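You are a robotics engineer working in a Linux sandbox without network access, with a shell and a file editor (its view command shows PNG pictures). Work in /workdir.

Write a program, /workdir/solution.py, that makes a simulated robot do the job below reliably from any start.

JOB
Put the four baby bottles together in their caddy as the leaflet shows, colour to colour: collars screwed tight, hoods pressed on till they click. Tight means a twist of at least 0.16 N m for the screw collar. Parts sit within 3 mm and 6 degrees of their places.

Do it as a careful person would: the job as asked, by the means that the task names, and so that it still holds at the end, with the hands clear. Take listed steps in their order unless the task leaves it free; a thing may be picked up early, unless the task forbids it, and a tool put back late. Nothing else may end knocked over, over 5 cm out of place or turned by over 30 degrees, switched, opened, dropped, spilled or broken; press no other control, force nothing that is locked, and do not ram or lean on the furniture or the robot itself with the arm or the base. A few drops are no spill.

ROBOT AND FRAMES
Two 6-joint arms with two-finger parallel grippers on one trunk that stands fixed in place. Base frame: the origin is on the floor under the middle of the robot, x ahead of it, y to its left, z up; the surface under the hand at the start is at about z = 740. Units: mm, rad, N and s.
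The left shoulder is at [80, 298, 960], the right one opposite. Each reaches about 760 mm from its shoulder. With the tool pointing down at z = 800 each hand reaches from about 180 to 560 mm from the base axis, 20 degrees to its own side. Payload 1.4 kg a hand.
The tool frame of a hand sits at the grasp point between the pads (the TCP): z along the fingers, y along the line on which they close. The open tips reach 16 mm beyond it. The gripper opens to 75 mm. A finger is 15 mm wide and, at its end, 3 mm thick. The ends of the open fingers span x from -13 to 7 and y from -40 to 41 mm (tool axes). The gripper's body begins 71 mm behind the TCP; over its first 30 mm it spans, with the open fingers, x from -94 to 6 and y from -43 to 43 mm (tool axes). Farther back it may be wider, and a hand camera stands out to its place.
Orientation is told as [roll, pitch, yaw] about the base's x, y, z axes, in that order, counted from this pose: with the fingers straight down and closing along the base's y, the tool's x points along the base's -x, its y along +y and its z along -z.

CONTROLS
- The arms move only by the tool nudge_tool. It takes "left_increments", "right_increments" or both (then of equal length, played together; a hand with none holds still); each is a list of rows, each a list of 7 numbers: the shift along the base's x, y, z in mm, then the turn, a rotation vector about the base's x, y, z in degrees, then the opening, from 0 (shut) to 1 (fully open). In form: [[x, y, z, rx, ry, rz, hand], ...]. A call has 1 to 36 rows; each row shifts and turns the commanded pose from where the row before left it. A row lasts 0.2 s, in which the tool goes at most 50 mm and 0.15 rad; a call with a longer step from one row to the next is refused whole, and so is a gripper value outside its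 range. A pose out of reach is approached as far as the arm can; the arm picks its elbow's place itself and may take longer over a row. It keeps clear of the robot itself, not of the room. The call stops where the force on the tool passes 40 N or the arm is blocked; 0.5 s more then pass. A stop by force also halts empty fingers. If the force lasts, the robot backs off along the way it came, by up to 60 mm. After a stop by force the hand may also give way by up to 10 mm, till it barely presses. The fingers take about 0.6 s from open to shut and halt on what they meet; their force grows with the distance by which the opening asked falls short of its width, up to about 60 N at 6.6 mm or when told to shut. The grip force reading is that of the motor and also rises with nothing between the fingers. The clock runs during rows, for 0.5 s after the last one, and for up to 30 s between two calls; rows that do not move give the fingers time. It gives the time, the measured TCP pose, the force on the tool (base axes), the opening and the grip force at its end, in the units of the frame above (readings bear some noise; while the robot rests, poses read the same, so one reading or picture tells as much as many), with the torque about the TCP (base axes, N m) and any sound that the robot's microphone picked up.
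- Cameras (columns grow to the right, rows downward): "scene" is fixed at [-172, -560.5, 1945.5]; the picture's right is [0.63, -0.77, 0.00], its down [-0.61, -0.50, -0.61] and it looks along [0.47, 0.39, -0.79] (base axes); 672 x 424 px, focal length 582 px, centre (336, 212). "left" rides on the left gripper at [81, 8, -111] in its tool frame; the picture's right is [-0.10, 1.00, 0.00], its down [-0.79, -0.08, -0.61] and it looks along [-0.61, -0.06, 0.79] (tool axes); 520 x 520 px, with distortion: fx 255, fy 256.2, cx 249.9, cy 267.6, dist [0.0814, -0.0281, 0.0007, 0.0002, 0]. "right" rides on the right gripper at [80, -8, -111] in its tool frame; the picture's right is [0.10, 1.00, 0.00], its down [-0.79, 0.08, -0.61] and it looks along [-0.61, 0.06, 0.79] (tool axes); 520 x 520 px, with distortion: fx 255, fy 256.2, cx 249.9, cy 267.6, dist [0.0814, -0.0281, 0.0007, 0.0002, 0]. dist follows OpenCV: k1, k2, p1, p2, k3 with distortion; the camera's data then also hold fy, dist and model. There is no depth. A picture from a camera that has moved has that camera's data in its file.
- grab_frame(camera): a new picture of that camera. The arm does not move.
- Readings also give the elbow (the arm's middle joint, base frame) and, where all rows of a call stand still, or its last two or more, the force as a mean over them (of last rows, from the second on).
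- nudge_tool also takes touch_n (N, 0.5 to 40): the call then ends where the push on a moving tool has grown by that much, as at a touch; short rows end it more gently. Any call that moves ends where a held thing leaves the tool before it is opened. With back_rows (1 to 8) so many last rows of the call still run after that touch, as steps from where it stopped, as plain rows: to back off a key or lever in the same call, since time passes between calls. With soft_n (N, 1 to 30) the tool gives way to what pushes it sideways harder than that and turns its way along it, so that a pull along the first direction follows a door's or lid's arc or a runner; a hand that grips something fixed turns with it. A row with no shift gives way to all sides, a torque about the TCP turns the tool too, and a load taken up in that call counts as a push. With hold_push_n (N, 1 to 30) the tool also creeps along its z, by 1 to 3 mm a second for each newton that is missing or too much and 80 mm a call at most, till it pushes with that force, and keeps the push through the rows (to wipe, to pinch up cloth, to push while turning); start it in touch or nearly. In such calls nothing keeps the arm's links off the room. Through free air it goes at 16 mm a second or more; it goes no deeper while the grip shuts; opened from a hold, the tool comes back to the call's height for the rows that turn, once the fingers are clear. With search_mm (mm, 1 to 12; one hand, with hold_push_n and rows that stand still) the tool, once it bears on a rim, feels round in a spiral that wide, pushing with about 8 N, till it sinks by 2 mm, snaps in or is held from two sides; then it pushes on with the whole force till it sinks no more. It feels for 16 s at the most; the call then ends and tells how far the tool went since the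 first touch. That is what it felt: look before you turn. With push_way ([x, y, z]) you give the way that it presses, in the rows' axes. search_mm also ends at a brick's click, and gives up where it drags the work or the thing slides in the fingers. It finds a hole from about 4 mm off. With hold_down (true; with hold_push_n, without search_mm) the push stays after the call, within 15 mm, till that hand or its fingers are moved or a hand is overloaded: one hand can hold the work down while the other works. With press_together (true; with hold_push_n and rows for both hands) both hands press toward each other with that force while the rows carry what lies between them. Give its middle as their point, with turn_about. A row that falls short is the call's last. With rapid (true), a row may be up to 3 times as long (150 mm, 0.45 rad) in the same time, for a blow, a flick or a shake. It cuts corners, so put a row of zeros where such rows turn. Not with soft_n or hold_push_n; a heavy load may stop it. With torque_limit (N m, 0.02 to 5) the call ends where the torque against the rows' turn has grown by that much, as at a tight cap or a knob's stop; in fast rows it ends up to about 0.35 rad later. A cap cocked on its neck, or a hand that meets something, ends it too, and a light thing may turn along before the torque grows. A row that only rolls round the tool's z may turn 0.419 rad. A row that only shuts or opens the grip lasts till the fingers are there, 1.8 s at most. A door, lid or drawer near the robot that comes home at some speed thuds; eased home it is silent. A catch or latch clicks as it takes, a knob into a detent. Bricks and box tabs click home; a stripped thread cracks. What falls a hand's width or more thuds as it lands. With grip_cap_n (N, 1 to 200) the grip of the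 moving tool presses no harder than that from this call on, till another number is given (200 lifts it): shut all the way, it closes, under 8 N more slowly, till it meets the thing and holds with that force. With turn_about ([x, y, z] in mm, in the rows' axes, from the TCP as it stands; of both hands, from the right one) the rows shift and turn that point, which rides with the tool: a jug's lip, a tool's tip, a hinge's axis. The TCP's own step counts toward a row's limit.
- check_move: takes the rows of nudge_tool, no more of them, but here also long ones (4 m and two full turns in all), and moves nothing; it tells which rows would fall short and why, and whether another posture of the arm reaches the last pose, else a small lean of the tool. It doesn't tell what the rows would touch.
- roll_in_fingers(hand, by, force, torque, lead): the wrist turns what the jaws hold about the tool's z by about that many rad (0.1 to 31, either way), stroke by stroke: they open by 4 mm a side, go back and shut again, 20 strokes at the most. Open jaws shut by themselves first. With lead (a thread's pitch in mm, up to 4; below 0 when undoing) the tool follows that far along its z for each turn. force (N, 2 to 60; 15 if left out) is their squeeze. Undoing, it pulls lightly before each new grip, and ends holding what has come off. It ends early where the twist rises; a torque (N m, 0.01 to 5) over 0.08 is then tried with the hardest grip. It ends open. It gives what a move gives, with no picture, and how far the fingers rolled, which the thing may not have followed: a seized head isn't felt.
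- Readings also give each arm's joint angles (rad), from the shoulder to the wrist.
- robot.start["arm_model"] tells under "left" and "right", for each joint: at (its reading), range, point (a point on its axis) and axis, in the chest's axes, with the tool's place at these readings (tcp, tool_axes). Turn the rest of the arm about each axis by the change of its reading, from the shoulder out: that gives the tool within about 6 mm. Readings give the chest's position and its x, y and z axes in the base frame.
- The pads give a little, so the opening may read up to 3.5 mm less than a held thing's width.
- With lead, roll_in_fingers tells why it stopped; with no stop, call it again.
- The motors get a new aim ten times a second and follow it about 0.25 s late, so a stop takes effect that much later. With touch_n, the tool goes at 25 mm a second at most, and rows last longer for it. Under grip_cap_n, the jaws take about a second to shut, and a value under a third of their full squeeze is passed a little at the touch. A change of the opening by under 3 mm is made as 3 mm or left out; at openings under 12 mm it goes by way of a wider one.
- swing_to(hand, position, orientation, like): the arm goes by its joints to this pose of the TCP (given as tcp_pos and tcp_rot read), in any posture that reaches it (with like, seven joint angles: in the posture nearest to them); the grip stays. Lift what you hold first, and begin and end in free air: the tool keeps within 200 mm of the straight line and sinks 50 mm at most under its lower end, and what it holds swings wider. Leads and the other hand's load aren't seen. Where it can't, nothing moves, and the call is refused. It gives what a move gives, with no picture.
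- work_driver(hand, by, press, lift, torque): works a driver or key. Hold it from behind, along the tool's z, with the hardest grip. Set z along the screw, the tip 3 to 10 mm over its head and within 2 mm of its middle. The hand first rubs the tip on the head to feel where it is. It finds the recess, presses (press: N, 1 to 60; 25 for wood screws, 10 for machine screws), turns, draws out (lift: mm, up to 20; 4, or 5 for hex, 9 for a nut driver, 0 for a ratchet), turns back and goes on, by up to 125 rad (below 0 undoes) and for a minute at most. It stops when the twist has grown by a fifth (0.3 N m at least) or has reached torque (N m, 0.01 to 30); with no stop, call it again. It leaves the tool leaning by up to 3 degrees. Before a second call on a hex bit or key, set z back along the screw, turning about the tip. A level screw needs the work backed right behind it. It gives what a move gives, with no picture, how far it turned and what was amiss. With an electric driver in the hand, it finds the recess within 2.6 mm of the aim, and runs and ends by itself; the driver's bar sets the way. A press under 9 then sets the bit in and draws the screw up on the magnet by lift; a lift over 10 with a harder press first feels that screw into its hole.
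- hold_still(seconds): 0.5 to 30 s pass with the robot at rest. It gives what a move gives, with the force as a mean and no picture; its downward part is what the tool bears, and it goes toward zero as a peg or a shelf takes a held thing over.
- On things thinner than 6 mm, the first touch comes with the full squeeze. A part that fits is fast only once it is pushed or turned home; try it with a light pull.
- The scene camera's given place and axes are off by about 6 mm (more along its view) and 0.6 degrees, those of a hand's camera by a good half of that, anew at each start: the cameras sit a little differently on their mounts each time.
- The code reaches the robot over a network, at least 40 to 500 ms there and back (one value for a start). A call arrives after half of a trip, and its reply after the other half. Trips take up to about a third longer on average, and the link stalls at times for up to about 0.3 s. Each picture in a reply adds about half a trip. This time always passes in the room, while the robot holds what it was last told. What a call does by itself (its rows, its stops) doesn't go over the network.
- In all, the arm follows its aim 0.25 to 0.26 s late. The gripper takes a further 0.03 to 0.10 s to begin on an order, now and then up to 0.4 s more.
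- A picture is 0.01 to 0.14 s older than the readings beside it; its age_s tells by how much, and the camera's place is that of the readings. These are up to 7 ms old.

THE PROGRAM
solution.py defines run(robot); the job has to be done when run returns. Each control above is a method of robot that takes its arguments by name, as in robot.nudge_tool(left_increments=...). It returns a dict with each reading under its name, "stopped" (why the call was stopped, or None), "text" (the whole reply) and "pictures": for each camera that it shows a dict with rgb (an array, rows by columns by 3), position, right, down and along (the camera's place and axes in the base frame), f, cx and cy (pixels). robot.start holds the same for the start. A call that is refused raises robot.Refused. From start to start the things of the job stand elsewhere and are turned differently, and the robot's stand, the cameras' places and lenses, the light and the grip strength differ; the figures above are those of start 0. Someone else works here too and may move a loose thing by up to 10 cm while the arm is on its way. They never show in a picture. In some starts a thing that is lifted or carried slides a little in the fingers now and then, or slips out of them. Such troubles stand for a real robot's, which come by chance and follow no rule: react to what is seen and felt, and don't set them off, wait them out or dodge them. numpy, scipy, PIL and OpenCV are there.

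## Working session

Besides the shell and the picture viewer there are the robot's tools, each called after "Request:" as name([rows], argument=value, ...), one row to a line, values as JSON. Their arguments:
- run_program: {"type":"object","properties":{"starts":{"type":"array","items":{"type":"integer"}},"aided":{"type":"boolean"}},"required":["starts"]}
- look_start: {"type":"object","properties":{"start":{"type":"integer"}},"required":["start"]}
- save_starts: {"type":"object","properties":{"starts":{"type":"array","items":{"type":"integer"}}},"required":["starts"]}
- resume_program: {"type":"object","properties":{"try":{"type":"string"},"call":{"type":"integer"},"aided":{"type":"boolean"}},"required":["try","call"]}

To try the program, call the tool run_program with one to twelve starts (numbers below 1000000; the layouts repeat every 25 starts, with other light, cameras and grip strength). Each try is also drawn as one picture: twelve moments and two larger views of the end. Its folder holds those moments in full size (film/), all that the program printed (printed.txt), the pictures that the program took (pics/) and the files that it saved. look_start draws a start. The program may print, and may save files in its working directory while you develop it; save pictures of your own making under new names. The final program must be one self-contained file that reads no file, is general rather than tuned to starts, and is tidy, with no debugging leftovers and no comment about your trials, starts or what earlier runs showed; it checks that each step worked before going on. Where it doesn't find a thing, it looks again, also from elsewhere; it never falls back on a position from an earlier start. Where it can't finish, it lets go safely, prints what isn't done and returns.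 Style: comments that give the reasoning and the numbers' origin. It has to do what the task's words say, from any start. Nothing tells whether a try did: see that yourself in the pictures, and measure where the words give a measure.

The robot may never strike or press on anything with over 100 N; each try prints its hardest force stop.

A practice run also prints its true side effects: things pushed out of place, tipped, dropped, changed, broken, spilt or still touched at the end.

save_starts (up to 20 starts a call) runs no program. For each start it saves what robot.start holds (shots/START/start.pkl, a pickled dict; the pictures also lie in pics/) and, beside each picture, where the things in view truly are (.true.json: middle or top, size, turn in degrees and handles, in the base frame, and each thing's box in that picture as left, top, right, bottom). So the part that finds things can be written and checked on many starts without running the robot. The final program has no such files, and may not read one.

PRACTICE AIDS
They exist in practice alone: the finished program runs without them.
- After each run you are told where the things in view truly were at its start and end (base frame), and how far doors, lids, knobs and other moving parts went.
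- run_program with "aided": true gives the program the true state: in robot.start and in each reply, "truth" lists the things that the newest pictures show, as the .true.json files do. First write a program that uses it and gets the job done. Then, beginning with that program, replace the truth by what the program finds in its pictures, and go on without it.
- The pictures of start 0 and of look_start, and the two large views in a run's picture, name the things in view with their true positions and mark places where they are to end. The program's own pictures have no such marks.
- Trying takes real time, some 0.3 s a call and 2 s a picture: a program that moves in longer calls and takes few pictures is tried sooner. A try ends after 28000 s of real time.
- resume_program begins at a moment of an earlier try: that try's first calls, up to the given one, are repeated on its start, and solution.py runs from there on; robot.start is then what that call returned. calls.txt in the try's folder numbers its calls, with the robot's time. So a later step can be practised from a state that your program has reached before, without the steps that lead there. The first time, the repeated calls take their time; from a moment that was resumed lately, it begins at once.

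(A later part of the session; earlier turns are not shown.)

```bash
cd /workdir; cat src/8_job.py
```

```text
# --------------------------------------------------------------------------- the job

CUP = Grip(13, (-24, 66), 75, 64.2, 50)
BAND = Grip(3, (-24, 48), 68, 52.5, 60)             # the collar's knurled band
TIPS = Grip(50.4, (-12, 48), 0, 0, 10, 16)          # shut fingers 3 mm over the hood's flat top
CLOCKWISE = -np.radians(np.arange(0, 360, 4))
TIGHT, CLICKED = 89.5, 100.5                        # heights over the bottle's foot of a collar and a hood that are home
TWIST = .17                                         # N m; the job asks for 0.16
RUN_DOWN = 600                                      # degrees; a collar goes down its thread in some 525
STEPS = ("bottle", "vent", "teat", "collar", "hood")


class Stroke:
    """A turn of a collar by one arm, in one lean, while it presses down."""

    def __init__(self, choices, lean, spins, press):
        self.side, self.lean, self.spins, self.press = choices.side, lean, spins, press
        self.backs, self.degrees = choices.back[lean, spins], 4 * (len(spins) - 1)

    def tools(self, collar):
        return BAND.tools(collar.position, UP, CLOCKWISE[self.spins])[self.lean]


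class Job(Bench):
    """The leaflet's steps."""

    def __init__(self, robot):
        super().__init__(robot)
        self.done = {colour: [] for colour in COLOURS}
        self.home = None                            # where the caddy was found

    def open_seats(self, kind):
        return [colour for colour in COLOURS if kind not in self.done[colour]]

    def parts(self, kind):
        """One loose part for each open seat of this kind, as far as they are known."""
        if kind in ("vent", "teat"):
            return self.loose(kind)[:len(self.open_seats(kind))]
        return [body for colour in self.open_seats(kind) for body in self.loose(kind, colour)[:1]]

    def complete(self, *kinds):
        return all(len(self.parts(kind)) == len(self.open_seats(kind)) for kind in kinds)

    def attempt(self, step, *arguments, tries=20):
        """Repeat a step till it says that it is done.  A move that goes well counts as a quarter of a try."""
        self.shunned.clear()
        while tries > 0:
            try:
                self.planned = None
                self.recover()
                if step(*arguments):
                    return
                tries -= .25
            except (Trouble, self.robot.Refused) as trouble:
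                print(f"Trying again: {trouble}.")
                tries -= 1
                if self.planned is not None:
                    self.shunned.append(self.planned)
        raise Trouble("too many tries went wrong")

    def find_all(self):
        self.search(lambda: self.complete("cup", *STEPS), least=3)
        if not self.complete("cup"):
            raise Trouble("the caddy was not found")
        self.cups = {cup.colour: cup for cup in self.parts("cup")}
        self.home = self.caddy()
        footprint(plate_of(self.home), self.ground.plates)
        self.fixed = self.ground.heights()
        return True

    # ---- the caddy

    def caddy_move(self):
        """A slide that brings the cups near enough to press on, and the parts that stand in its way.

        A bottle spins in its cup unless it is pressed down with some 24 N, which an arm gives up to
        550 mm from its shoulder.  The caddy stays within 42 mm and 25 degrees of its place.
        """
        caddy, cups = self.caddy(), np.array([cup.position for cup in self.cups.values()])
        shifts = [(x, y, 0) for x in range(-42, 1, 6) for y in range(-42, 43, 6) if np.hypot(x, y) <= 42]
        goals = np.array([caddy] + [pose(about(2, angle) @ self.home[:3, :3], self.home[:3, 3] + shift)
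                                    for shift in shifts for angle in np.radians(np.arange(-24, 25, 2))])
        moved = apply(goals @ inverse(caddy), cups)
        far = np.min([norm(moved[..., :2] - shoulder[:2]) for shoulder in SHOULDER.values()], 0).max(1)
        slide = norm(moved - cups).max(1)
        cost = np.maximum(far - 500, 0) + 2 * np.maximum(far - 535, 0) + .1 * slide + 12 * (slide > 1)
        fixed = distance_to(self.fixed > 0)
        others = {b: b.points() for b in self.world.bodies if not b.placed}
        rim = np.vstack([np.linspace(a, b, 12) for a, b in zip(CORNERS, np.roll(CORNERS, 1, 0))]) * PLATE
        best = cost[0], caddy, []
        for index in np.argsort(cost):
            if cost[index] >= best[0]:
                break
            way = between(caddy, goals[index], 4)
            if fixed[cells_of(apply(way, rim))].min() < min(10, fixed[cells_of(apply(caddy, rim))].min()):
                continue
            blockers = [b for b, points in others.items()
                        if (abs(apply(inverse(way), points)[..., :2]) < PLATE[:2] + 8).all(-1).any()]
            total = cost[index] + sum(3 if b.kind == "bottle" else 8 for b in blockers)
            if total < best[0]:
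                best = total, goals[index], blockers
        return best[1:]

    def bring_caddy(self):
        caddy, (goal, blockers) = self.caddy(), self.caddy_move()
        if np.array_equal(goal, caddy):
            return True
        if blockers:
            swept = footprint(np.vstack([plate_of(caddy), plate_of(goal)]))
            self.set_aside(min(blockers, key=lambda body: self.source(body).cost.min()), widened(swept, 12))
            return False
        motion, offers = goal @ inverse(caddy), []
        after = self.room(*self.cups.values())
        for cup in self.cups.values():
            before, end = self.room(cup), apply(motion, cup.position[None])[0]
            for side in SIDE:
                here = Choices(self.world, before, side, CUP, cup.position, UP)
                there = Choices(self.world, after, side, CUP, end, UP, spins=SPINS + turn_of(motion[:3, :3])[2])
                cost = here.cost + there.cost + norm(cup.position - caddy[:3, 3]) / 60
                best = np.unravel_index(cost.argmin(), cost.shape)
                offers.append((cost[best], side, cup, here.tools[best], here.back[best], there.back[best]))
        cost, side, cup, tool, back, away = min(offers, key=lambda offer: offer[0])
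        if cost == np.inf:
            return True
        arm = self.use(side)
        arm.opening = CUP.opening
        self.approach(arm, cup, tool, back)
        arm.shut(CUP.force)
        if abs(arm.width - CUP.width) > 4:
            raise Trouble("the caddy is not in the fingers")
        start = arm.tool
        try:
            arm.line(motion @ start, 4)
        finally:
            moved = arm.tool @ inverse(start)
            for each in self.cups.values():
                each.position = np.r_[apply(moved, each.position[None])[0, :2], each.position[2]]
                self.world.loosen(each, spread(5, 0, 0))
            footprint(plate_of(self.caddy()), self.ground.plates)
        arm.relax()
        arm.open(CUP.opening)
        self.look(arm)
        arm.back = away
        arm.leave()
        self.look(arm)
        return False

    # ---- the parts

    def seat(self, kind, colour, *without):
        base, (height, rise, _, _) = self.cups[colour], SEATS[kind]
        room = self.room(*self.beneath(base.position), *self.lying_on(kind, colour), *without)
        return Station(self.world, room, kind, base.position + height * UP, UP, [rise / 2 * UP, (rise + 6) * UP], base)

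    def lying_on(self, kind, colour):
        place = self.cups[colour].position + SEATS[kind].height * UP
        return [b for b in self.loose(kind) if norm(b.position - place) < 20]

    def seated(self, body, colour):
        """Whether a part is on its seat.  Level and low enough, it is round or in the part below, which centres it."""
        off = body.position - self.cups[colour].position - SEATS[body.kind].height * UP
        lowest = -8 if body.kind == "collar" else -3.5
        return norm(off[:2]) < 4.5 and lowest < off[2] < 2.3 and body.axis[2] > np.cos(np.radians(5))

    def merge(self, body, colour, height):
        """From now on the part is one body with its bottle.  What it hides is no longer looked for."""
        self.done[colour].append(body.kind)
        if body.kind == "bottle":
            self.world.remove(self.cups[colour])
            body.placed, self.cups[colour] = True, body
            body.layers.append(("cup", colour, -height))
            return
        self.world.remove(body)
        hidden, stack = {"teat": "vent", "hood": "teat"}.get(body.kind), self.cups[colour]
        stack.layers = [layer for layer in stack.layers if layer[0] != hidden] + [(body.kind, body.colour, height)]

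    def fit(self, kind):
        """One move towards having a part of this kind on each bottle.  True once all four are there."""
        self.fixed = self.ground.heights()
        for colour in self.open_seats(kind):
            for body in self.lying_on(kind, colour):
                if body.seen < 4 and not self.seated(body, colour):
                    self.inspect(body.position, kind)
                if body not in self.world.bodies:
                    return False
                if self.seated(body, colour) or kind == "hood" and (kind, colour) in self.snapped:
                    finish = {"collar": self.screw, "hood": self.click}.get(kind)
                    self.merge(body, colour, finish(body) if finish else SEATS[kind].height)
                    return False
        colours = self.open_seats(kind)
        if not colours:
            return True
        if not self.complete(kind):
            if not self.search(lambda: self.complete(kind), kind):
                raise Trouble(f"a {kind} is missing")
            return False
        bodies = self.parts(kind)
        sources, seats = [self.source(body) for body in bodies], [self.seat(kind, colour) for colour in colours]
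        fitting = np.array([[body.colour in (colour, "blue", "tan") and self.lying_on(kind, colour) in ([], [body])
                             for colour in colours] for body in bodies])
        for stops in ([], None):
            if stops is None:
                stops = self.stops(bodies[0])
            ways = [[cheapest(source, seat, stops) for seat in seats] for source in sources]
            costs = np.array([[way[0] for way in row] for row in ways])
            pairs = zip(*linear_sum_assignment(np.where(fitting, np.minimum(costs, 60 if stops else 3 * RELAY), 1000)))
            row, column = min(pairs, key=lambda pair: costs[pair])
            if costs[row, column] < 2 * RELAY:
                break
        if costs[row, column] == np.inf:
            self.make_room(bodies[row], colours[column], stops)
        else:
            self.carry(bodies[row], sources[row], ways[row][column][1])
        return False

    def make_room(self, body, colour, stops):
        """Set aside the neighbour without which a part is cheapest to bring.  If there is none, look again."""
        places = np.array([body.position, self.cups[colour].position])
        others = [b for b in self.world.bodies if b is not body and not b.placed and b.seen >= 2
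                  and norm((places - b.position)[:, :2]).min() < 160]
        costs = [cheapest(self.source(body, b), self.seat(body.kind, colour, b), stops)[0] + self.source(b).cost.min()
                 for b in others]
        if min(costs, default=np.inf) < np.inf:
            self.set_aside(others[np.argmin(costs)], distance_to(footprint(places[:1]) | footprint(places[1:])) < 130)
            return
        self.inspect(body.position, body.kind)
        raise Trouble(f"there is no way to bring the {body.colour} {body.kind}")

    # ---- screwing and pressing

    def stroke(self, collar, presses, least, most):
        """The longest clockwise stroke between these degrees, under the first of these presses that allows one."""
        room = self.room(collar, *self.beneath(collar.position))
        sunk = [-6 * UP]                            # the hand sinks under the press
        both_arms = [Choices(self.world, room, side, BAND, collar.position, UP, sunk, CLOCKWISE) for side in SIDE]
        for press in presses:
            offers = []
            for choices in both_arms:
                cost = np.where(most_press(choices.side, choices.q) >= press, choices.cost, np.inf)
                cost = np.where(cost < 5, cost, np.inf)
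                for degrees in range(most, least - 1, -12):
                    spins = (np.arange(len(CLOCKWISE))[:, None] + np.arange(degrees // 4 + 1)) % len(CLOCKWISE)
                    total = 12 * cost[:, spins].mean(2) - degrees
                    lean, first = np.unravel_index(total.argmin(), total.shape)
                    offers.append((total[lean, first], choices, lean, spins[first]))
            total, choices, lean, spins = min(offers, key=lambda offer: offer[0])
            if total < np.inf:
                return Stroke(choices, lean, spins, press)
        raise Trouble(f"no arm can turn the {collar.colour} collar")

    def twist(self, arm, collar, stroke, **options):
        """Shut, press, turn and let go.  Gives why the turn stopped, if it did."""
        tools = stroke.tools(collar)
        arm.settle(tools[0], step=4)
        arm.shut(BAND.force)
        if abs(arm.width - BAND.width) > 2.5:
            raise Trouble(f"the {collar.colour} collar is not rightly in the fingers")
        path = arm.joints(tools @ inverse(tools[0]) @ arm.tool)
        arm.must(arm.follow([arm.q] * 4, np.linspace(0, stroke.press, 5)[1:]))
        stop = arm.follow(path[1:], stroke.press, **options)
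        if not stop:
            arm.follow([arm.q] * 3, np.linspace(stroke.press, 0, 4)[1:])
            arm.relax()
        arm.open(BAND.opening)
        arm.back = stroke.backs[gap(tools, arm.tool)[1].argmin()]
        self.world.loosen(collar, spread(1, 1, .005))
        self.world.loosen(self.cups[collar.colour], spread(1, 0, 0))
        return stop

    def begin(self, collar, stroke):
        arm = self.use(stroke.side)
        arm.opening = BAND.opening
        self.approach(arm, collar, stroke.tools(collar)[0], stroke.backs[0])
        return arm

    def rewind(self, arm, collar, stroke):
        """Take the open fingers back round the collar."""
        tools = stroke.tools(collar)
        arm.must(arm.follow(arm.joints(tools[gap(tools, arm.tool)[1].argmin()::-2])))
        arm.back = stroke.backs[0]
        self.look(arm)

    def screw(self, collar):
        """Run the collar down and tighten it.

        The bottle turns along in its cup at about 0.0085 N m for each newton of press.  So 24 N
        leave the collar at 0.2 N m, and no stroke can strip the thread.
        """
        if collar.turned < RUN_DOWN:
            stroke = self.stroke(collar, (12,), 36, 180)
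            arm = self.begin(collar, stroke)
            while True:
                arm.must(self.twist(arm, collar, stroke))
                collar.turned += stroke.degrees
                if collar.turned >= RUN_DOWN:
                    break
                self.rewind(arm, collar, stroke)
            arm.leave()
        stroke = self.stroke(collar, (28, 26, 24, 22, 20), 36, 60)
        arm, tight = self.begin(collar, stroke), False
        for count in range(6):                      # two strokes to tighten, then others to feel that it holds
            if count:
                self.rewind(arm, collar, stroke)
            stop = self.twist(arm, collar, stroke, **({"torque_limit": TWIST} if count > 1 else {}))
            tight = "torque" in (stop or "")
            if tight:
                break
            arm.must(stop)
        arm.leave()
        self.look(arm)
        if not tight:
            raise Trouble(f"the {collar.colour} collar does not get tight")
        return TIGHT

    def click(self, hood):
        """Press the hood with the shut fingers till it is heard to snap on, which takes some 18 N."""
        room, offers = self.room(hood, *self.beneath(hood.position)), []
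        for side in SIDE:
            choices = Choices(self.world, room, side, TIPS, hood.position, UP)
            press = np.minimum(np.nan_to_num(most_press(side, choices.q)), 28)
            best = np.unravel_index((choices.cost - press).argmin(), press.shape)
            offers.append((choices.cost[best] - press[best], side, press[best], choices.tools[best], choices.back[best]))
        cost, side, press, tool, back = min(offers, key=lambda offer: offer[0])
        if cost == np.inf:
            raise Trouble(f"no arm can press the {hood.colour} hood")
        arm = self.use(side)
        arm.opening = 0.0
        tool = self.approach(arm, hood, tool, back)
        arm.line(shifted(tool, -4.5 * UP), 2)
        arm.follow([arm.q] * 12, np.linspace(0, press, 13)[1:])
        arm.follow([arm.q] * 3, np.linspace(press, 0, 4)[1:])
        arm.leave()
        self.world.loosen(hood, spread(1, 1.5, .01))
        self.look(arm)
        if arm.handled not in self.snapped:
            raise Trouble(f"the {hood.colour} hood did not click")
        return CLICKED

    def work(self):
        self.survey()
        self.attempt(self.find_all, tries=2)
        self.attempt(self.bring_caddy)
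        for kind in STEPS:
            self.attempt(self.fit, kind)

    def withdraw(self):
        for arm in self.arms.values():
            arm.park(self.room())
        return True


def run(robot):
    job = Job(robot)
    for task in job.work, lambda: job.attempt(job.withdraw, tries=4):   # done or not, the hands end empty and clear
        try:
            task()
        except Trouble as trouble:
            print(f"Giving up: {trouble}.")
    for colour in COLOURS:
        missing = [kind for kind in STEPS if kind not in job.done[colour]]
        if missing:
            print(f"Not done on the {colour} bottle: {', '.join(missing)}.")
```

```bash
cd /workdir; cat src/7_bench.py
```

```text
# --------------------------------------------------------------------------- looking and fetching

def lookout(side, heading, reach, height, tilt, roll):
    """The posture for a hand so far from its shoulder, leant outward and rolled (degrees; arrays too)."""
    heading, tilt, roll = np.radians([SIDE[side] * heading, tilt, SIDE[side] * roll])
    facing = about(2, heading)
    place = SHOULDER[side] * (1, 1, 0) + facing[..., 0] * np.expand_dims(reach, -1) + UP * np.expand_dims(height, -1)
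    return solve_chain(side, pose(facing @ about(1, -tilt) @ about(2, roll) @ DOWN, place))


# A near and a far arc of overlapping pictures cover all that an arm can reach.
SWEEP = [(35, 230, 960, 0, 0), (-10, 230, 960, 0, 20), (-50, 300, 995, 0, 0), (-50, 420, 980, 10, -30),
         (-25, 490, 960, 20, 30), (-10, 360, 990, 5, -50), (10, 470, 960, 20, -20), (30, 420, 980, 10, 40)]
LOOKOUTS = np.reshape(np.meshgrid(np.arange(-60, 49, 18), (250, 330, 410, 490), 990, (0, 15, 30), np.arange(-90, 91, 45)), (5, -1))
LATTICE = np.stack(np.meshgrid(*(np.arange(a, b, 25) for a, b in WORK_AREA.T), TABLE + 15), -1).reshape(-1, 3)

# A part that catches on a rim is lifted and tried again: in the middle, then round it.
ASIDES = 1.8 * np.array([(0, 0, 0), (0, 0, 0), (1, 0, 0), (-1, 0, 0), (0, 1, 0), (0, -1, 0)])


class Bench:
    """The table as the robot knows it, and how a part is found, taken and put down."""

    def __init__(self, robot):
        self.robot, self.world, self.ground = robot, Map(dict(MOUNT)), Ground()
        self.planned, self.shunned = None, []       # the tool's pose being worked towards; those that led to trouble
        self.snapped = set()                        # the parts that were heard to snap home
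        self.arms = {side: Arm(robot, side, self.world, self.snapped) for side in SIDE}
        self.fixed = np.full(CELLS, 110, np.uint8)  # till the table is known, a bottle may stand anywhere
        self.cups, self.lenses = {}, {}
        self.doubt = np.ones(len(LATTICE))          # how likely an unknown part is at each lattice point

    def caddy(self):
        return caddy_pose(np.array([self.cups[colour].position for colour in COLOURS]))

    def room(self, *without):
        bodies = [body for body in self.world.bodies if body not in without]
        return Room(self.world, self.fixed, bodies, self.caddy() if self.cups else None, self.shunned)

    def use(self, side):
        """The arm of this side, with the other one out of its way."""
        for arm in self.arms.values():
            if arm.side != side and not arm.parked:
                arm.park(self.room())
        return self.arms[side]

    # ---- looking

    def picture(self, arm):
        reply = self.robot.grab_frame(camera=arm.side)
        arm.listen(reply)
        return View(reply["pictures"][arm.side])

    def look(self, arm, astray=None):
        view, mount, held = self.picture(arm), self.world.mounts[arm.side], []
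        view.hide_fingers(mount, arm.width)
        if arm.load:
            arm.load.check(view, mount, arm.width, self.solids(arm.side, arm.q, view))
            held = solids_of(arm.load.body.layers, *arm.load.in_view(mount))
        self.world.observe(arm.side, arm.q, view, held, astray)
        self.ground.carve(view, self.world.camera(arm.side, arm.q)[0], held + self.solids(arm.side, arm.q, view))
        return view

    def solids(self, side, q, view):
        return [solid for solids in self.world.ahead(view, self.world.camera(side, q)[0]).values() for solid in solids]

    def sees(self, body):
        return body in self.world.bodies and body.last == self.world.looks

    def in_sight(self, side, postures, points, room):
        """How well the camera shows each point (columns) in each posture (rows): 0 for not, 1 from 300 mm."""
        view, cameras = self.lenses[side], self.world.tool(side, postures) @ self.world.mounts[side]
        own, eyes = apply(inverse(cameras), points), cameras[:, None, :3, 3]
        seen = view.shows(view.project(own)) & (own[..., 2] > 30) & (norm(own) < 480)
        for height in (35, 55, 75, 100):
            share = (TABLE + height - points[:, 2:]) / (eyes[..., 2:] - points[:, 2:])
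            seen &= (room.heights[cells_of(points + share * (eyes - points))] < height) | (share[..., 0] < 0)
        return seen * np.minimum(300 / norm(own), 1.5)

    def survey(self):
        """Sweep both cameras over the table, and learn the cameras' mounts and the arms' errors."""
        shots, room = [], self.room()
        for side in SIDE:
            arm = self.use(side)
            for view in SWEEP:
                arm.travel(lookout(side, *view), room)
                shots.append((side, arm.q, self.picture(arm)))
            views = [view for _, _, view in shots[-len(SWEEP):]]
            self.world.mounts[side], self.lenses[side] = find_mount(side, views, arm.width), views[0]
            for view in views:
                view.hide_fingers(self.world.mounts[side], arm.width)
        for _ in range(2):                          # the first pass only finds the arms' errors
            self.world.restart()
            for shot in shots:
                self.world.observe(*shot)
        for side, q, view in shots:
            self.ground.carve(view, self.world.camera(side, q)[0], self.solids(side, q, view))
        self.ground.outline_table()
        self.fixed = self.ground.heights()
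        self.doubt *= self.ground.table[cells_of(LATTICE)]
        room = self.room()
        for side, q, _ in shots:
            self.doubt[self.in_sight(side, q[None], LATTICE, room)[0] > 0] *= .3

    def suspect(self, place):
        """A part is gone from here.  It is most likely near: others move things by 10 cm at the most."""
        near = np.exp(-(norm(LATTICE[:, :2] - place[:2]) / 110) ** 2)
        self.doubt = np.maximum(self.doubt, (.03 + near) * self.ground.table[cells_of(LATTICE)])

    def look_at(self, points, weights, visited, astray):
        """Look at as much of these points as one picture shows, not from where it was tried.  Gives which it showed."""
        room, offers = self.room(), []
        for side, arm in self.arms.items():
            postures = lookout(side, *LOOKOUTS)
            postures = postures[(margins(postures) > (.1, .1, .3, .1, .1, .1)).all(1)]
            postures = postures[room.clearance(side, postures, OPEN) >= 25]
            seen = self.in_sight(side, postures, points, room)
            gain = seen @ weights / (3 + abs(postures - arm.q).max(1) + arm.parked)
            for q in [arm.q] + [q for other, q in visited if other == side]:
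                gain *= np.minimum(abs(postures - q).max(1) / .6, 1) ** 2
            offers.append((gain.max(), side, postures[gain.argmax()], seen[gain.argmax()] > 0))
        _, side, posture, seen = max(offers, key=lambda offer: offer[0])
        arm = self.use(side)
        visited += [(side, arm.q), (side, posture)]
        arm.opening = OPEN
        arm.travel(posture, room)
        self.look(arm, astray)
        return seen

    def search(self, found, astray=None, least=0, most=14):
        """Look from wherever most is still to be seen, till `found()` holds."""
        visited = []
        for count in range(most):
            if count >= least and found():
                return True
            unsure = [b.position + HEIGHT[b.kind] * UP for b in self.world.bodies if b.seen < 2]
            weights = np.r_[self.doubt, np.full(len(unsure), 20 * self.doubt.max())]
            self.doubt[self.look_at(np.vstack([LATTICE, *unsure]), weights, visited, astray)[:len(LATTICE)]] *= .3
        return found()

    def inspect(self, place, astray=None):
        """Look at a place from two new sides."""
        visited = []
        for _ in range(2):
            self.look_at(place + 40 * CORNERS, np.ones(4), visited, astray)

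    def loose(self, kind, colour=None):
        """The parts of a kind that are not yet in place and were seen twice, the latest first."""
        bodies = [b for b in self.world.bodies if b.kind == kind and colour in (None, b.colour) and b.seen >= 2
                  and (kind == "cup" or not b.placed)]
        return sorted(bodies, key=lambda body: -body.last)

    # ---- planning

    def beneath(self, position):
        """The cup at this place with all that is in it."""
        return [b for b in self.world.bodies if b.placed and norm((b.position - position)[:2]) < 25]

    def way_out(self, body):
        """The shifts that get a part free of what it lies in or under."""
        if self.beneath(body.position):
            return [SEATS[body.kind].rise * UP]
        if body.kind == "vent" and body.upright:    # it hangs in the rack, or leans on it
            return [45 * body.axis, 90 * body.axis]
        points, away = body.points(), unit(self.ground.off_rack(body.position[None])[0])
        out = next((out for out in range(0, 80, 5) if norm(self.ground.off_rack(points + out * away)).min() > 6), 0)
        return [out * away + 4 * UP, out * away + 20 * UP] if out else [20 * UP]

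    def source(self, body, *without):
        room = self.room(body, *self.beneath(body.position), *without)
        return Station(self.world, room, body.kind, body.position, body.axis, self.way_out(body))

    def stops(self, body, barred=None):
        """Free places on the table where this part could be set down; a vent in any of 8 ways."""
        room = self.room(body)
        free = distance_to((room.heights > 0) | widened(~self.ground.table, 25) | (False if barred is None else barred))
        places = [(x, y, TABLE) for x in range(250, 640, 15) for y in range(-570, 571, 15)]
        places = np.array([p for p in places if min(norm((p - s)[:2]) for s in SHOULDER.values()) < 580])
        # Room for the part and the fingers; the more and the nearer the middle, where both arms get, the better.
        room_left = free[cells_of(places)] - RADIUS[body.kind]
        order = np.argsort(-np.minimum(room_left, 45) + abs(places[:, 1]) / 20 + abs(places[:, 0] - 360) / 20)
        chosen = []
        for place in places[order[room_left[order] > 14]]:
            if len(chosen) < 18 and all(norm(place - other) > 55 for other in chosen):
                chosen.append(place)
        tilt, height = RESTS[body.kind][0]
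        stations = []
        for place in chosen:
            for heading in np.arange(8 if tilt else 1) * np.pi / 4:
                axis = about(2, heading) @ about(1, np.radians(tilt)) @ UP
                position = place + height * UP + 15 * axis * (1, 1, 0)
                if not tilt or min(free[cells_of(position)] - 30, free[cells_of(position - 76 * axis)] - 15) > 0:
                    stations.append(Station(self.world, room, body.kind, position, axis, [20 * UP]))
        return stations

    # ---- taking and putting

    def approach(self, arm, body, tool, back):
        """Bring the fingers round a part, looking on the way, as someone may move it.  Gives the pose reached."""
        inside, planned, glimpses = body.in_view(tool), body.position, 0
        self.planned, arm.handled = tool, (body.kind, body.colour)
        arm.travel(arm.joints([shifted(tool, back)])[0], self.room())
        arm.back = back
        # The last look is from 3 mm higher on the part, where a small error meets neither table nor flange.
        for shift in (None, .5 * back + 3 * body.axis, 3 * body.axis):
            if shift is not None:
                arm.settle(shifted(tool, shift), 2 + norm(shift) / 20, 2.5 + norm(shift) / 20)
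            self.look(arm)
            glimpses += self.sees(body)
            if body not in self.world.bodies or norm(body.position - planned) > 15 or shift is not None and not glimpses:
                if not glimpses and not body.placed:
                    self.world.remove(body)
                self.suspect(planned)
                raise Trouble(f"the {body.colour} {body.kind} is not where it was")
            tool = aimed(tool, inside, body.position, body.axis)
        for _ in range(3):                          # a light part is easily nudged on the last millimetres
            arm.settle(tool, step=4)
            self.look(arm)
            tool = aimed(tool, inside, body.position, body.axis)
            if arm.near(tool, 2, 2.5):
                break
        return tool

    def take(self, arm, hop):
        body, grip = hop.body, hop.grip
        arm.opening = grip.opening
        self.approach(arm, body, *hop.take)
        arm.shut(grip.force)
        if abs(arm.width - grip.width) > 4.5:
            self.world.loosen(body, body.rest_spread(8))
            raise Trouble(f"the fingers closed to {arm.width:.0f} mm on the {body.colour} {body.kind}")
        arm.load, start = Load(body, hop, arm.tool), arm.tool
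        self.world.remove(body)
        arm.back = hop.source.shifts[-1]
        for shift in hop.source.shifts:
            arm.line(shifted(start, shift), 6)
        arm.back = None
        self.look(arm)

    def put(self, arm, station, tool, back):
        """Set the part in the hand down at a station, which may be a seat that the map keeps track of."""
        load, base, self.planned = arm.load, station.base, tool
        height, rise, near, release = SEATS[load.body.kind] if base else (0, 20, 6, -.5)

        def place():
            return base.position + height * UP if base else station.position

        def goal(over):
            return aimed(tool, load.inside, place() + over * UP, station.axis)

        arm.travel(arm.joints([goal(rise + 6)])[0], self.room())
        self.look(arm)
        arm.settle(goal(rise), 2, 3)
        arm.back = rise * UP
        arm.settle(goal(near), 1.5, 3)
        for aside in ASIDES:
            for _ in range(4 if base else 0):
                self.look(arm)
                if arm.near(shifted(goal(near), aside), .9, 1.7):
                    break
                arm.settle(shifted(goal(near), aside), .7, 1.4)
            if release == near:
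                break
            # No farther than the seat: pressed on it, a leaning hand gives way sideways.
            arm.line(shifted(arm.tool, (goal(release)[2, 3] - arm.tool[2, 3]) * UP), 3)
            if not base or arm.tool[2, 3] - goal(0)[2, 3] < 3:
                break
            arm.line(shifted(arm.tool, (goal(near)[2, 3] - arm.tool[2, 3]) * UP), 4)
        else:
            raise Trouble(f"the {load.body.colour} {load.body.kind} does not go down on its seat")
        arm.relax()
        body, arm.load = load.body, None
        body.position, body.axis = np.r_[apply(arm.tool, load.inside[0][None])[0, :2], place()[2]], station.axis
        body.seen, body.missed = 1, 0
        self.world.add(body, spread(2, 2, .04) if base and body.kind != "bottle" else body.rest_spread(3))
        arm.open(load.grip.opening)
        arm.back = back
        arm.leave()
        self.look(arm, body.kind)
        if not self.sees(body):
            self.suspect(body.position)

    def carry(self, body, source, target):
        hop = Hop(body, source, target)
        arm = self.use(hop.side)
        self.take(arm, hop)
        self.put(arm, target, *hop.put)

    def set_aside(self, body, barred):
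        source, stops = self.source(body), self.stops(body, barred)
        costs = [(source.cost + stop.cost).min() for stop in stops]
        if min(costs, default=np.inf) == np.inf:
            raise Trouble(f"the {body.colour} {body.kind} is in the way and cannot be moved")
        self.carry(body, source, stops[np.argmin(costs)])

    def recover(self):
        """After trouble: draw the hands back, and leave them empty."""
        for arm in self.arms.values():
            if arm.load and abs(arm.width - arm.load.grip.width) > 7:
                arm.load = None
                self.suspect(arm.tool[:3, 3])
            if not arm.load and not arm.opening:
                arm.relax()
                arm.open(arm.width + 14)
            arm.leave()
            if arm.load:
                self.look(arm)
                stop = min(self.stops(arm.load.body), key=lambda stop: stop.cost[arm.load.option])
                self.put(arm, stop, *stop.best(arm.load.option))
```

```bash
cd /workdir; cat src/3_map.py
```

```text
# --------------------------------------------------------------------------- the map

def skew(v):
    return np.array([[0, -v[2], v[1]], [v[2], 0, -v[0]], [-v[1], v[0], 0]])


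def carried(arm):
    """How a point at this arm from a body's origin moves when the body shifts and turns."""
    return np.block([[np.eye(3), -skew(arm)], [np.zeros((3, 3)), np.eye(3)]])


def both(rotation):
    return np.kron(np.eye(2), rotation)


def spread(sideways, height, tilt, yaw=None):
    return np.diag(np.square([sideways, sideways, height, tilt, tilt, tilt if yaw is None else yaw]))


class Body:
    """A loose part, a cup, or a bottle with all that has been put on it."""

    def __init__(self, kind, colour, position, axis, askew=False):
        self.kind, self.colour, self.position, self.axis = kind, colour, position, axis
        self.askew = askew                          # it lies in none of its usual ways
        self.layers = [(kind, colour, 0.0)]
        self.placed = kind == "cup"                 # cups, and bottles in them, are never forgotten
        self.slot = None                            # its rows in the filter
        self.seen = self.missed = self.last = 0
        self.turned = 0                             # degrees, of a collar on its thread

    @property
    def upright(self):
        return self.axis[2] > .9

    @property
    def span(self):
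        """An upright vent's tube is inside the rack or a bottle."""
        return (-4.0, np.inf) if self.kind == "vent" and self.upright else WHOLE

    def in_view(self, camera):
        return (self.position - camera[:3, 3]) @ camera[:3, :3], self.axis @ camera[:3, :3]

    def solids(self, camera):
        return solids_of(self.layers, *self.in_view(camera), self.span)

    def points(self, place=None):
        """Points over its surface, where it is or at another position and axis."""
        return np.vstack([rings.reshape(-1, 3) for rings in rings_of(self.layers, *place or (self.position, self.axis), 12)])

    def lowest(self):
        profile = PROFILES["clear" if self.kind == "bottle" and self.axis[2] < -.1 else self.kind]
        points = self.position + profile @ np.array([unit(self.axis[2] * self.axis - UP), self.axis])
        return points[points[:, 2].argmin()]

    def rest_spread(self, sideways):
        if self.askew:
            return spread(sideways, sideways / 3, .02 + sideways / 100)
        if self.kind == "vent":                     # it may lean on something, or hang askew
            return spread(sideways, 2, .04) if self.upright else spread(sideways, 2, .06, sideways / 40)
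        return spread(sideways, .4, .004) if self.upright else spread(sideways, 1.5, .04, sideways / 40)


class Map:
    """A Kalman filter over the errors of both arms' readings and the poses of all parts."""

    # An arm's unknowns, with how large they come: joint offsets; sag of joints 2 to 5 under
    # the hand's weight; play of joints 4 to 6; scale errors; a part of each joint's error
    # that changes from posture to posture; shift and turn of the shoulder; of the tool.
    ARM = np.array([.006, .012, .012, .04, .02, .05, .012, .012, .03, .015, .005, .005, .005] + [.008] * 6
                   + [.0015, .002, .002, .003, .003, .003] + [5, 5, 4, .012, .015, .005] + [1.5] * 3 + [.008] * 3)
    PASSING = slice(19, 25)
    ROOM = 48                                       # bodies; the job has 24
    GATE = 30.0                                     # chi-square of 5 unknowns; passed once in 60000

    def __init__(self, mounts):
        self.mounts, self.looks = mounts, 0
        size = len(self.ARM)
        self.slots = {side: slice(i * size, (i + 1) * size) for i, side in enumerate(SIDE)}
        self.errors = {side: np.zeros(size) for side in SIDE}
        self.restart()

    def restart(self):
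        """Forget the parts, and keep the arms' errors as a first guess only."""
        self.bodies, self.posture = [], {}
        self.covariance = np.diag(np.r_[self.ARM, self.ARM, np.zeros(6 * self.ROOM)] ** 2)

    # ---- the arms

    @staticmethod
    def joint_terms(side, q):
        tool, axes, points = chain(side, q)
        lever = (axes * cross(UP, apply(tool, np.array([[-44.0, 0, -110]])) - points)).sum(1)  # the hand's weight
        return np.hstack([np.eye(6), np.diag(lever / 300)[:, 1:5], np.diag(np.tanh(lever / 15))[:, 3:],
                          np.diag(q - (0, .5, 1.5, 1, 1.57, 0)), np.eye(6)])

    @staticmethod
    def ends(side, x):
        stand = turn(x[28:31])
        return pose(stand, SHOULDER[side] + x[25:28] - stand @ SHOULDER[side]), pose(turn(x[34:37]), x[31:34])

    def tool(self, side, q, x=None):
        """Where the tool truly is when the joints read q; only roughly for many postures at once."""
        x = self.errors[side] if x is None else x
        stand, tip = self.ends(side, x)
        error = self.joint_terms(side, q) @ x[:25] if q.ndim == 1 else self.rough_error(x)
        return stand @ chain(side, q + error)[0] @ tip

    @staticmethod
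    def rough_error(x):
        return x[:6] + np.r_[0, x[6:8], 0, 0, 0]

    def joints(self, side, poses):
        """The readings at which the tool truly has this pose; only roughly for many poses at once."""
        x = self.errors[side]
        stand, tip = self.ends(side, x)
        true = solve_chain(side, inverse(stand) @ poses @ inverse(tip))
        if true.ndim > 1 or np.isnan(true).any():
            return true - self.rough_error(x)
        q = true
        for _ in range(3):
            q = true - self.joint_terms(side, q) @ x[:25]
        return q

    def camera(self, side, q, x=None):
        """The camera's pose, and how it moves with the arm's unknowns."""
        tool = self.tool(side, q, x)
        camera = tool @ self.mounts[side]
        eye = camera[:3, 3]
        return camera, np.hstack([levers(side, q, eye) @ self.joint_terms(side, q), carried(eye - SHOULDER[side]),
                                  carried(eye - tool[:3, 3]) @ both(tool[:3, :3])])

    # ---- the parts

    def add(self, body, covariance):
        used = [b.slot.start for b in self.bodies]
        free = [i for i in range(2 * len(self.ARM), len(self.covariance), 6) if i not in used]
        if not free:
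            self.remove(min((b for b in self.bodies if not b.placed), key=lambda b: b.seen))
            return self.add(body, covariance)
        body.slot = slice(free[0], free[0] + 6)
        self.covariance[body.slot] = self.covariance[:, body.slot] = 0
        self.covariance[body.slot, body.slot] = covariance
        self.bodies.append(body)
        return body

    def remove(self, body):
        if body in self.bodies:
            self.bodies.remove(body)

    def loosen(self, body, covariance):
        self.covariance[body.slot, body.slot] += covariance

    def relative(self, side, camera, motion, body, position):
        """How the body's pose in the camera's axes depends on all unknowns."""
        rows = np.zeros((6, len(self.covariance)))
        rows[:, body.slot] = np.eye(6)
        rows[:, self.slots[side]] = -carried(position - camera[:3, 3]) @ motion
        return both(camera[:3, :3].T) @ rows

    def update(self, change, learnt):
        self.covariance -= learnt
        self.covariance = (self.covariance + self.covariance.T) / 2
        for side, slot in self.slots.items():
            self.errors[side] = self.errors[side] + change[slot]
        for body in self.bodies:
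            body.position, body.axis = body.position + change[body.slot][:3], turn(change[body.slot][3:]) @ body.axis

    def lay(self, body):
        """Where a lying part would reach into the table, it lies on it (to 0.5 mm)."""
        for _ in range(0 if body.upright else 2):
            point, row = body.lowest(), np.zeros(len(self.covariance))
            if point[2] < TABLE - .5:
                row[body.slot] = carried(point - body.position)[2]
                shared = self.covariance @ row
                gain = shared / (row @ shared + .25)
                self.update(gain * (TABLE - point[2]), np.outer(gain, shared))

    def correct(self, side, q, sightings):
        """Fold in sightings (body: Sighting), and return those that disagree with the rest."""
        sightings, rejected = dict(sightings), {}
        change, rounds = np.zeros(len(self.covariance)), 0
        while sightings:
            camera, motion = self.camera(side, q, self.errors[side] + change[self.slots[side]])
            rows, values = [], []
            for body, sighting in sightings.items():
                position, axis = body.position + change[body.slot][:3], turn(change[body.slot][3:]) @ body.axis
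                rows.append(sighting.rows @ self.relative(side, camera, motion, body, position))
                values.append(sighting.misfit((position - camera[:3, 3]) @ camera[:3, :3], axis @ camera[:3, :3]))
            rows = np.vstack(rows)
            shared = self.covariance @ rows.T
            weight = inverse(rows @ shared + np.eye(len(rows)))
            pull = weight @ (np.concatenate(values) + rows @ change)
            change, rounds = shared @ pull, rounds + 1
            if rounds < 2:
                continue
            # Each sighting's chi-square against what all the others say.
            misfit = [pull[i:i + 5] @ np.linalg.solve(weight[i:i + 5, i:i + 5], pull[i:i + 5]) for i in range(0, len(rows), 5)]
            if max(misfit) < self.GATE:
                self.update(change, shared @ weight @ shared.T)
                for body in sightings:
                    body.seen, body.missed, body.last = body.seen + 1, 0, self.looks
                    self.lay(body)
                break
            worst = list(sightings)[int(np.argmax(misfit))]
            rejected[worst], rounds = sightings.pop(worst), 0
        return rejected

    def absorb(self, side, q, sightings):
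        """Fold in sightings; a clear one that disagrees means that the part was moved."""
        moved = {body: s for body, s in self.correct(side, q, sightings).items() if s.support > .75 and s.count > 30}
        for body in moved:
            self.loosen(body, spread(4, 0, 0) if body.placed else body.rest_spread(25))
        self.correct(side, q, moved)

    def observe(self, side, q, view, in_hand=(), astray=None):
        """Learn from one picture.  `in_hand` are the solids in the hand; parts of the kind `astray` may lie anyhow."""
        self.looks += 1
        # The passing part of the joints' errors is new after some 0.4 rad of travel.
        passing = np.arange(len(self.covariance))[self.slots[side]][self.PASSING]
        kept = np.exp(-norm(q - self.posture.get(side, q + 9)) / .4 - .03)
        self.covariance[passing] *= kept
        self.covariance[:, passing] *= kept
        self.covariance[passing, passing] += (1 - kept ** 2) * self.ARM[self.PASSING] ** 2
        self.errors[side][self.PASSING] *= kept
        self.posture[side] = q

        self.track(side, q, view, list(in_hand), astray)
        if self.discover(side, q, view, list(in_hand), astray) or astray:
            self.track(side, q, view, list(in_hand))
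        self.forget(side, q, view, list(in_hand))

    def ahead(self, view, camera):
        """The bodies that may show in the picture, with their solids."""
        found = {}
        for body in self.bodies:
            solids = body.solids(camera)
            pixels = view.project(np.array([s.middle for s in solids]))
            if min(s.middle[2] for s in solids) > 30 and ((pixels > -50) & (pixels < (570, ROWS + 30))).all(1).any():
                found[body] = solids
        return found

    def track(self, side, q, view, in_hand, astray=None):
        camera, motion = self.camera(side, q)
        ahead, sightings = self.ahead(view, camera), {}
        for body in ahead:
            position, axis = body.in_view(camera)
            if body.last == self.looks or norm(position) > 620:
                continue
            rows = self.relative(side, camera, motion, body, body.position)
            covariance = 4 * rows @ self.covariance @ rows.T + spread(2, 2, .02)
            reach = 3 + 1.5 * np.sqrt(covariance[0, 0] + covariance[1, 1]) * view.focal[0] / norm(position)
            others = in_hand + [s for other, solids in ahead.items() if other is not body for s in solids]
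            sighting = sight(view, body.layers, position, axis, others, covariance, reach, body.span)
            if sighting and (body.placed or body.kind != astray or sighting.support > .8):
                if len(body.layers) > 2:            # the parts of a stack have a millimetre of play
                    sighting.blur(.4, .012)
                sightings[body] = sighting
        self.absorb(side, q, sightings)

    def discover(self, side, q, view, in_hand, astray):
        """Look for parts in the colours that the known parts do not account for."""
        camera, motion = self.camera(side, q)
        known = in_hand + [s for body, solids in self.ahead(view, camera).items()
                           if body.last == self.looks or body.placed and body.seen > 3 for s in solids]
        taken = view.blank()
        for solid in known:
            solid.paint(view, taken)
        taken = grow(taken, 2)
        own = self.slots[side]
        doubt = np.sqrt(np.diag(motion @ self.covariance[own, own] @ motion.T)[3:5].max())
        sightings = {}
        for colour in KINDS:
            count, labels, stats, _ = cv2.connectedComponentsWithStats(view.masks[colour] & (1 - (taken | view.hidden)))
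            for label in np.flatnonzero(stats[1:, cv2.CC_STAT_AREA] >= 90) + 1:
                blob = Blob(view, camera, colour, (labels == label).astype(np.uint8), 1 - taken)
                body, sighting = blob.recognise(known, doubt, astray, self.expected(astray, colour))
                if not body:
                    continue
                near = [b for b in self.bodies if (b.kind, b.colour) == (body.kind, colour) and b.last < self.looks
                        and b not in sightings and norm(b.position - body.position) < 30 + 800 * doubt]
                same = [b for b in near if b is body or b.axis @ body.axis > .8 and not (b.askew or body.askew)]
                if same:
                    body = min(same, key=lambda b: norm(b.position - body.position))
                else:
                    for other in near if body.kind == astray else ():
                        if not other.placed:
                            self.remove(other)
                    self.add(body, body.rest_spread(40) + spread(0, 2, .02) * (body.lowest()[2] > TABLE + 20))
                sightings[body] = sighting
        self.absorb(side, q, sightings)
        for body in sightings:
            if not body.seen:
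                self.remove(body)
        return any(body.last == self.looks for body in sightings)

    def expected(self, kind, colour):
        """Where a part of this kind is likeliest: where it was last known, or on a seat, level or cocked."""
        if kind not in KINDS[colour]:
            return []
        bases = [b for b in self.bodies if b.placed and (b.kind == "cup") == (kind == "bottle")
                 and all(layer[0] != kind for layer in b.layers)]
        return ([b for b in self.bodies if (b.kind, b.colour) == (kind, colour) and not b.placed and b.last < self.looks]
                + [Body(kind, colour, base.position + SEATS[kind].height * UP, axis, axis is not UP)
                   for base in bases for axis in AXES[:8]])

    def forget(self, side, q, view, in_hand):
        """Drop parts whose place is in plain sight and empty, or taken by a like part."""
        camera, _ = self.camera(side, q)
        ahead = self.ahead(view, camera)
        for body, solids in ahead.items():
            if body.last == self.looks or body.placed and body.seen > 3 or norm(solids[0].middle) > 520:
                continue
            if not body.placed and any(b.last == self.looks and b.colour == body.colour and not b.placed
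                                       and norm(more[0].middle - solids[0].middle) < 1.5 * RADIUS[body.kind]
                                       and (body.askew or b.askew) for b, more in ahead.items()):
                self.remove(body)
                continue
            shape = solids[0].template(view)
            for other in in_hand + [s for b, more in ahead.items() if b is not body for s in more]:
                if norm(other.middle) < norm(solids[0].middle) + 15 and norm(other.middle - solids[0].middle) > 20:
                    other.paint(view, shape, 0)
            area = int(shape.sum())
            if area > 120 and (shape & view.masks[body.colour]).sum() < .25 * area:
                body.missed += 1
                bare = (shape & view.wood & (1 - view.masks["tan"])).sum() > .6 * area
                if bare or body.missed > min(body.seen, 3):
                    self.remove(body)


# 90 directions, some 21 degrees apart, and the upright.
AXES = [UP] + [np.array([np.sqrt(1 - z * z) * np.cos(2.4 * i), np.sqrt(1 - z * z) * np.sin(2.4 * i), z])
               for i, z in enumerate(np.linspace(.975, -1, 90))]


def middle_of(mask):
    moments = cv2.moments(mask, True)
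    return np.array([moments["m10"], moments["m01"]]) / max(moments["m00"], 1), moments["m00"]


class Blob:
    """A patch of colour that no known part accounts for.  `free` are the pixels that no known part covers."""

    def __init__(self, view, camera, colour, mask, free):
        self.view, self.camera, self.colour, self.mask, self.free = view, camera, colour, mask, free
        self.eye = camera[:3, 3]
        self.centre, self.area = middle_of(mask)

    def ray(self, pixels):
        return unit(self.view.rays(pixels)) @ self.camera[:3, :3].T

    def on_level(self, pixels, height):
        rays = self.ray(pixels)
        return self.eye + rays * ((height - self.eye[2]) / np.minimum(rays[..., 2:], -.05))

    def shape(self, body):
        return body.solids(self.camera)[0].template(self.view) & self.free

    def overlap(self, shape):
        return cv2.countNonZero(shape & self.mask) / cv2.countNonZero(shape | self.mask)

    def resting(self, kind):
        """Guesses, as (overlap, body), of a part that lies on the table in one of its usual ways."""
        for tilt, height in RESTS[kind]:
            offset = (-15 if tilt else 4) if kind == "vent" else PROFILES[kind][1:-1, 1].mean()
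            level = TABLE + height + offset * np.cos(np.radians(tilt))
            spot = self.on_level(self.centre, level)
            if (spot[:2] < WORK_AREA[0]).any() or (spot[:2] > WORK_AREA[1]).any() or norm(spot - self.eye) > 600:
                continue
            axes = [UP]
            if tilt:                                # along the blob, either way round
                flat = self.on_level(np.argwhere(self.mask)[::3, ::-1], level)[:, :2]
                way = np.r_[np.linalg.eigh(np.cov(flat.T))[1][:, 1], 0]
                axes = [np.cos(np.radians(tilt)) * UP + sign * np.sin(np.radians(tilt)) * way for sign in (1, -1)]
            for axis in axes:
                body = Body(kind, self.colour, spot - offset * axis, axis)
                for _ in range(3):                  # slide it till its pixels' middle is the blob's
                    shape = self.shape(body)
                    centre, area = middle_of(shape)
                    if not .4 < area / self.area < 2.5:
                        break
                    body.position = body.position + spot - self.on_level(centre, level)
                else:
                    yield self.overlap(shape), body

    def tumbled(self, kind):
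        """Guesses of a part that lies in any way, as far off as the blob's size says."""
        offset, ray = 0 if kind == "vent" else PROFILES[kind][1:-1, 1].mean(), self.ray(self.centre)
        start = 1.4 * RADIUS[kind] * self.view.focal[0] / np.sqrt(self.area)
        if self.area < 300 or self.eye[2] + start * ray[2] < TABLE - 120:      # too small, or a drawing
            return
        for axis in AXES:
            middle, body = self.eye + start * ray, Body(kind, self.colour, None, axis, True)
            for _ in range(4):
                body.position = middle - offset * axis
                shape = self.shape(body)
                centre, area = middle_of(shape)
                if area < .1 * self.area:
                    break
                own = self.ray(centre)
                middle = self.eye + (unit(middle - self.eye) + ray - own) * norm(middle - self.eye) * np.sqrt(area / self.area)
            else:
                highest = 125 if kind == "vent" or axis[2] > .5 else 20     # the rest do not stay up there tipped over
                if -12 < body.lowest()[2] - TABLE < highest and body.position[0] > WORK_AREA[0, 0] - 40:
                    yield self.overlap(shape), body

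    def recognise(self, others, doubt, astray, expected):
        """The part that best explains the blob, and its sighting.  `doubt` (rad) is that of the camera's tilt."""
        def likeliest(guesses, count):
            return [body for overlap, body in sorted(guesses, key=lambda guess: -guess[0])[:count] if overlap > .45]

        def score(body):
            covariance = body.rest_spread(20 if body.askew else 8) + spread(0, 1.5 + 300 * doubt, .02 + doubt)
            into = both(self.camera[:3, :3].T)
            sighting = sight(self.view, body.layers, *body.in_view(self.camera), others, into @ covariance @ into.T, 6, body.span)
            if not sighting or sighting.support < .65 or sighting.count < 22:
                return 0, None, None
            shape = solids_of(body.layers, sighting.position, sighting.axis, body.span)[0].template(self.view)
            fit = sighting.support * self.overlap(shape & self.free)
            if body.askew and not body.slot:        # a free pose fits many things, so it has to fit better, and whole
                body.position, body.axis = apply(self.camera, sighting.position[None])[0], self.camera[:3, :3] @ sighting.axis
                fit = (fit - .12) * (sighting.count > 35 and not (shape[[0, -1]].any() or shape[:, [0, -1]].any()))
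            return fit, body, sighting

        guesses = [guess for kind in KINDS[self.colour] for guess in self.resting(kind)]
        offers = [(.5, None, None), *map(score, likeliest(guesses, 2))]
        offers += map(score, likeliest([(self.overlap(self.shape(body)), body) for body in expected], 2))
        if astray in KINDS[self.colour] and max(offer[0] for offer in offers) < .8:
            offers += map(score, likeliest(self.tumbled(astray), 5))
        return max(offers, key=lambda offer: offer[0])[1:]
```

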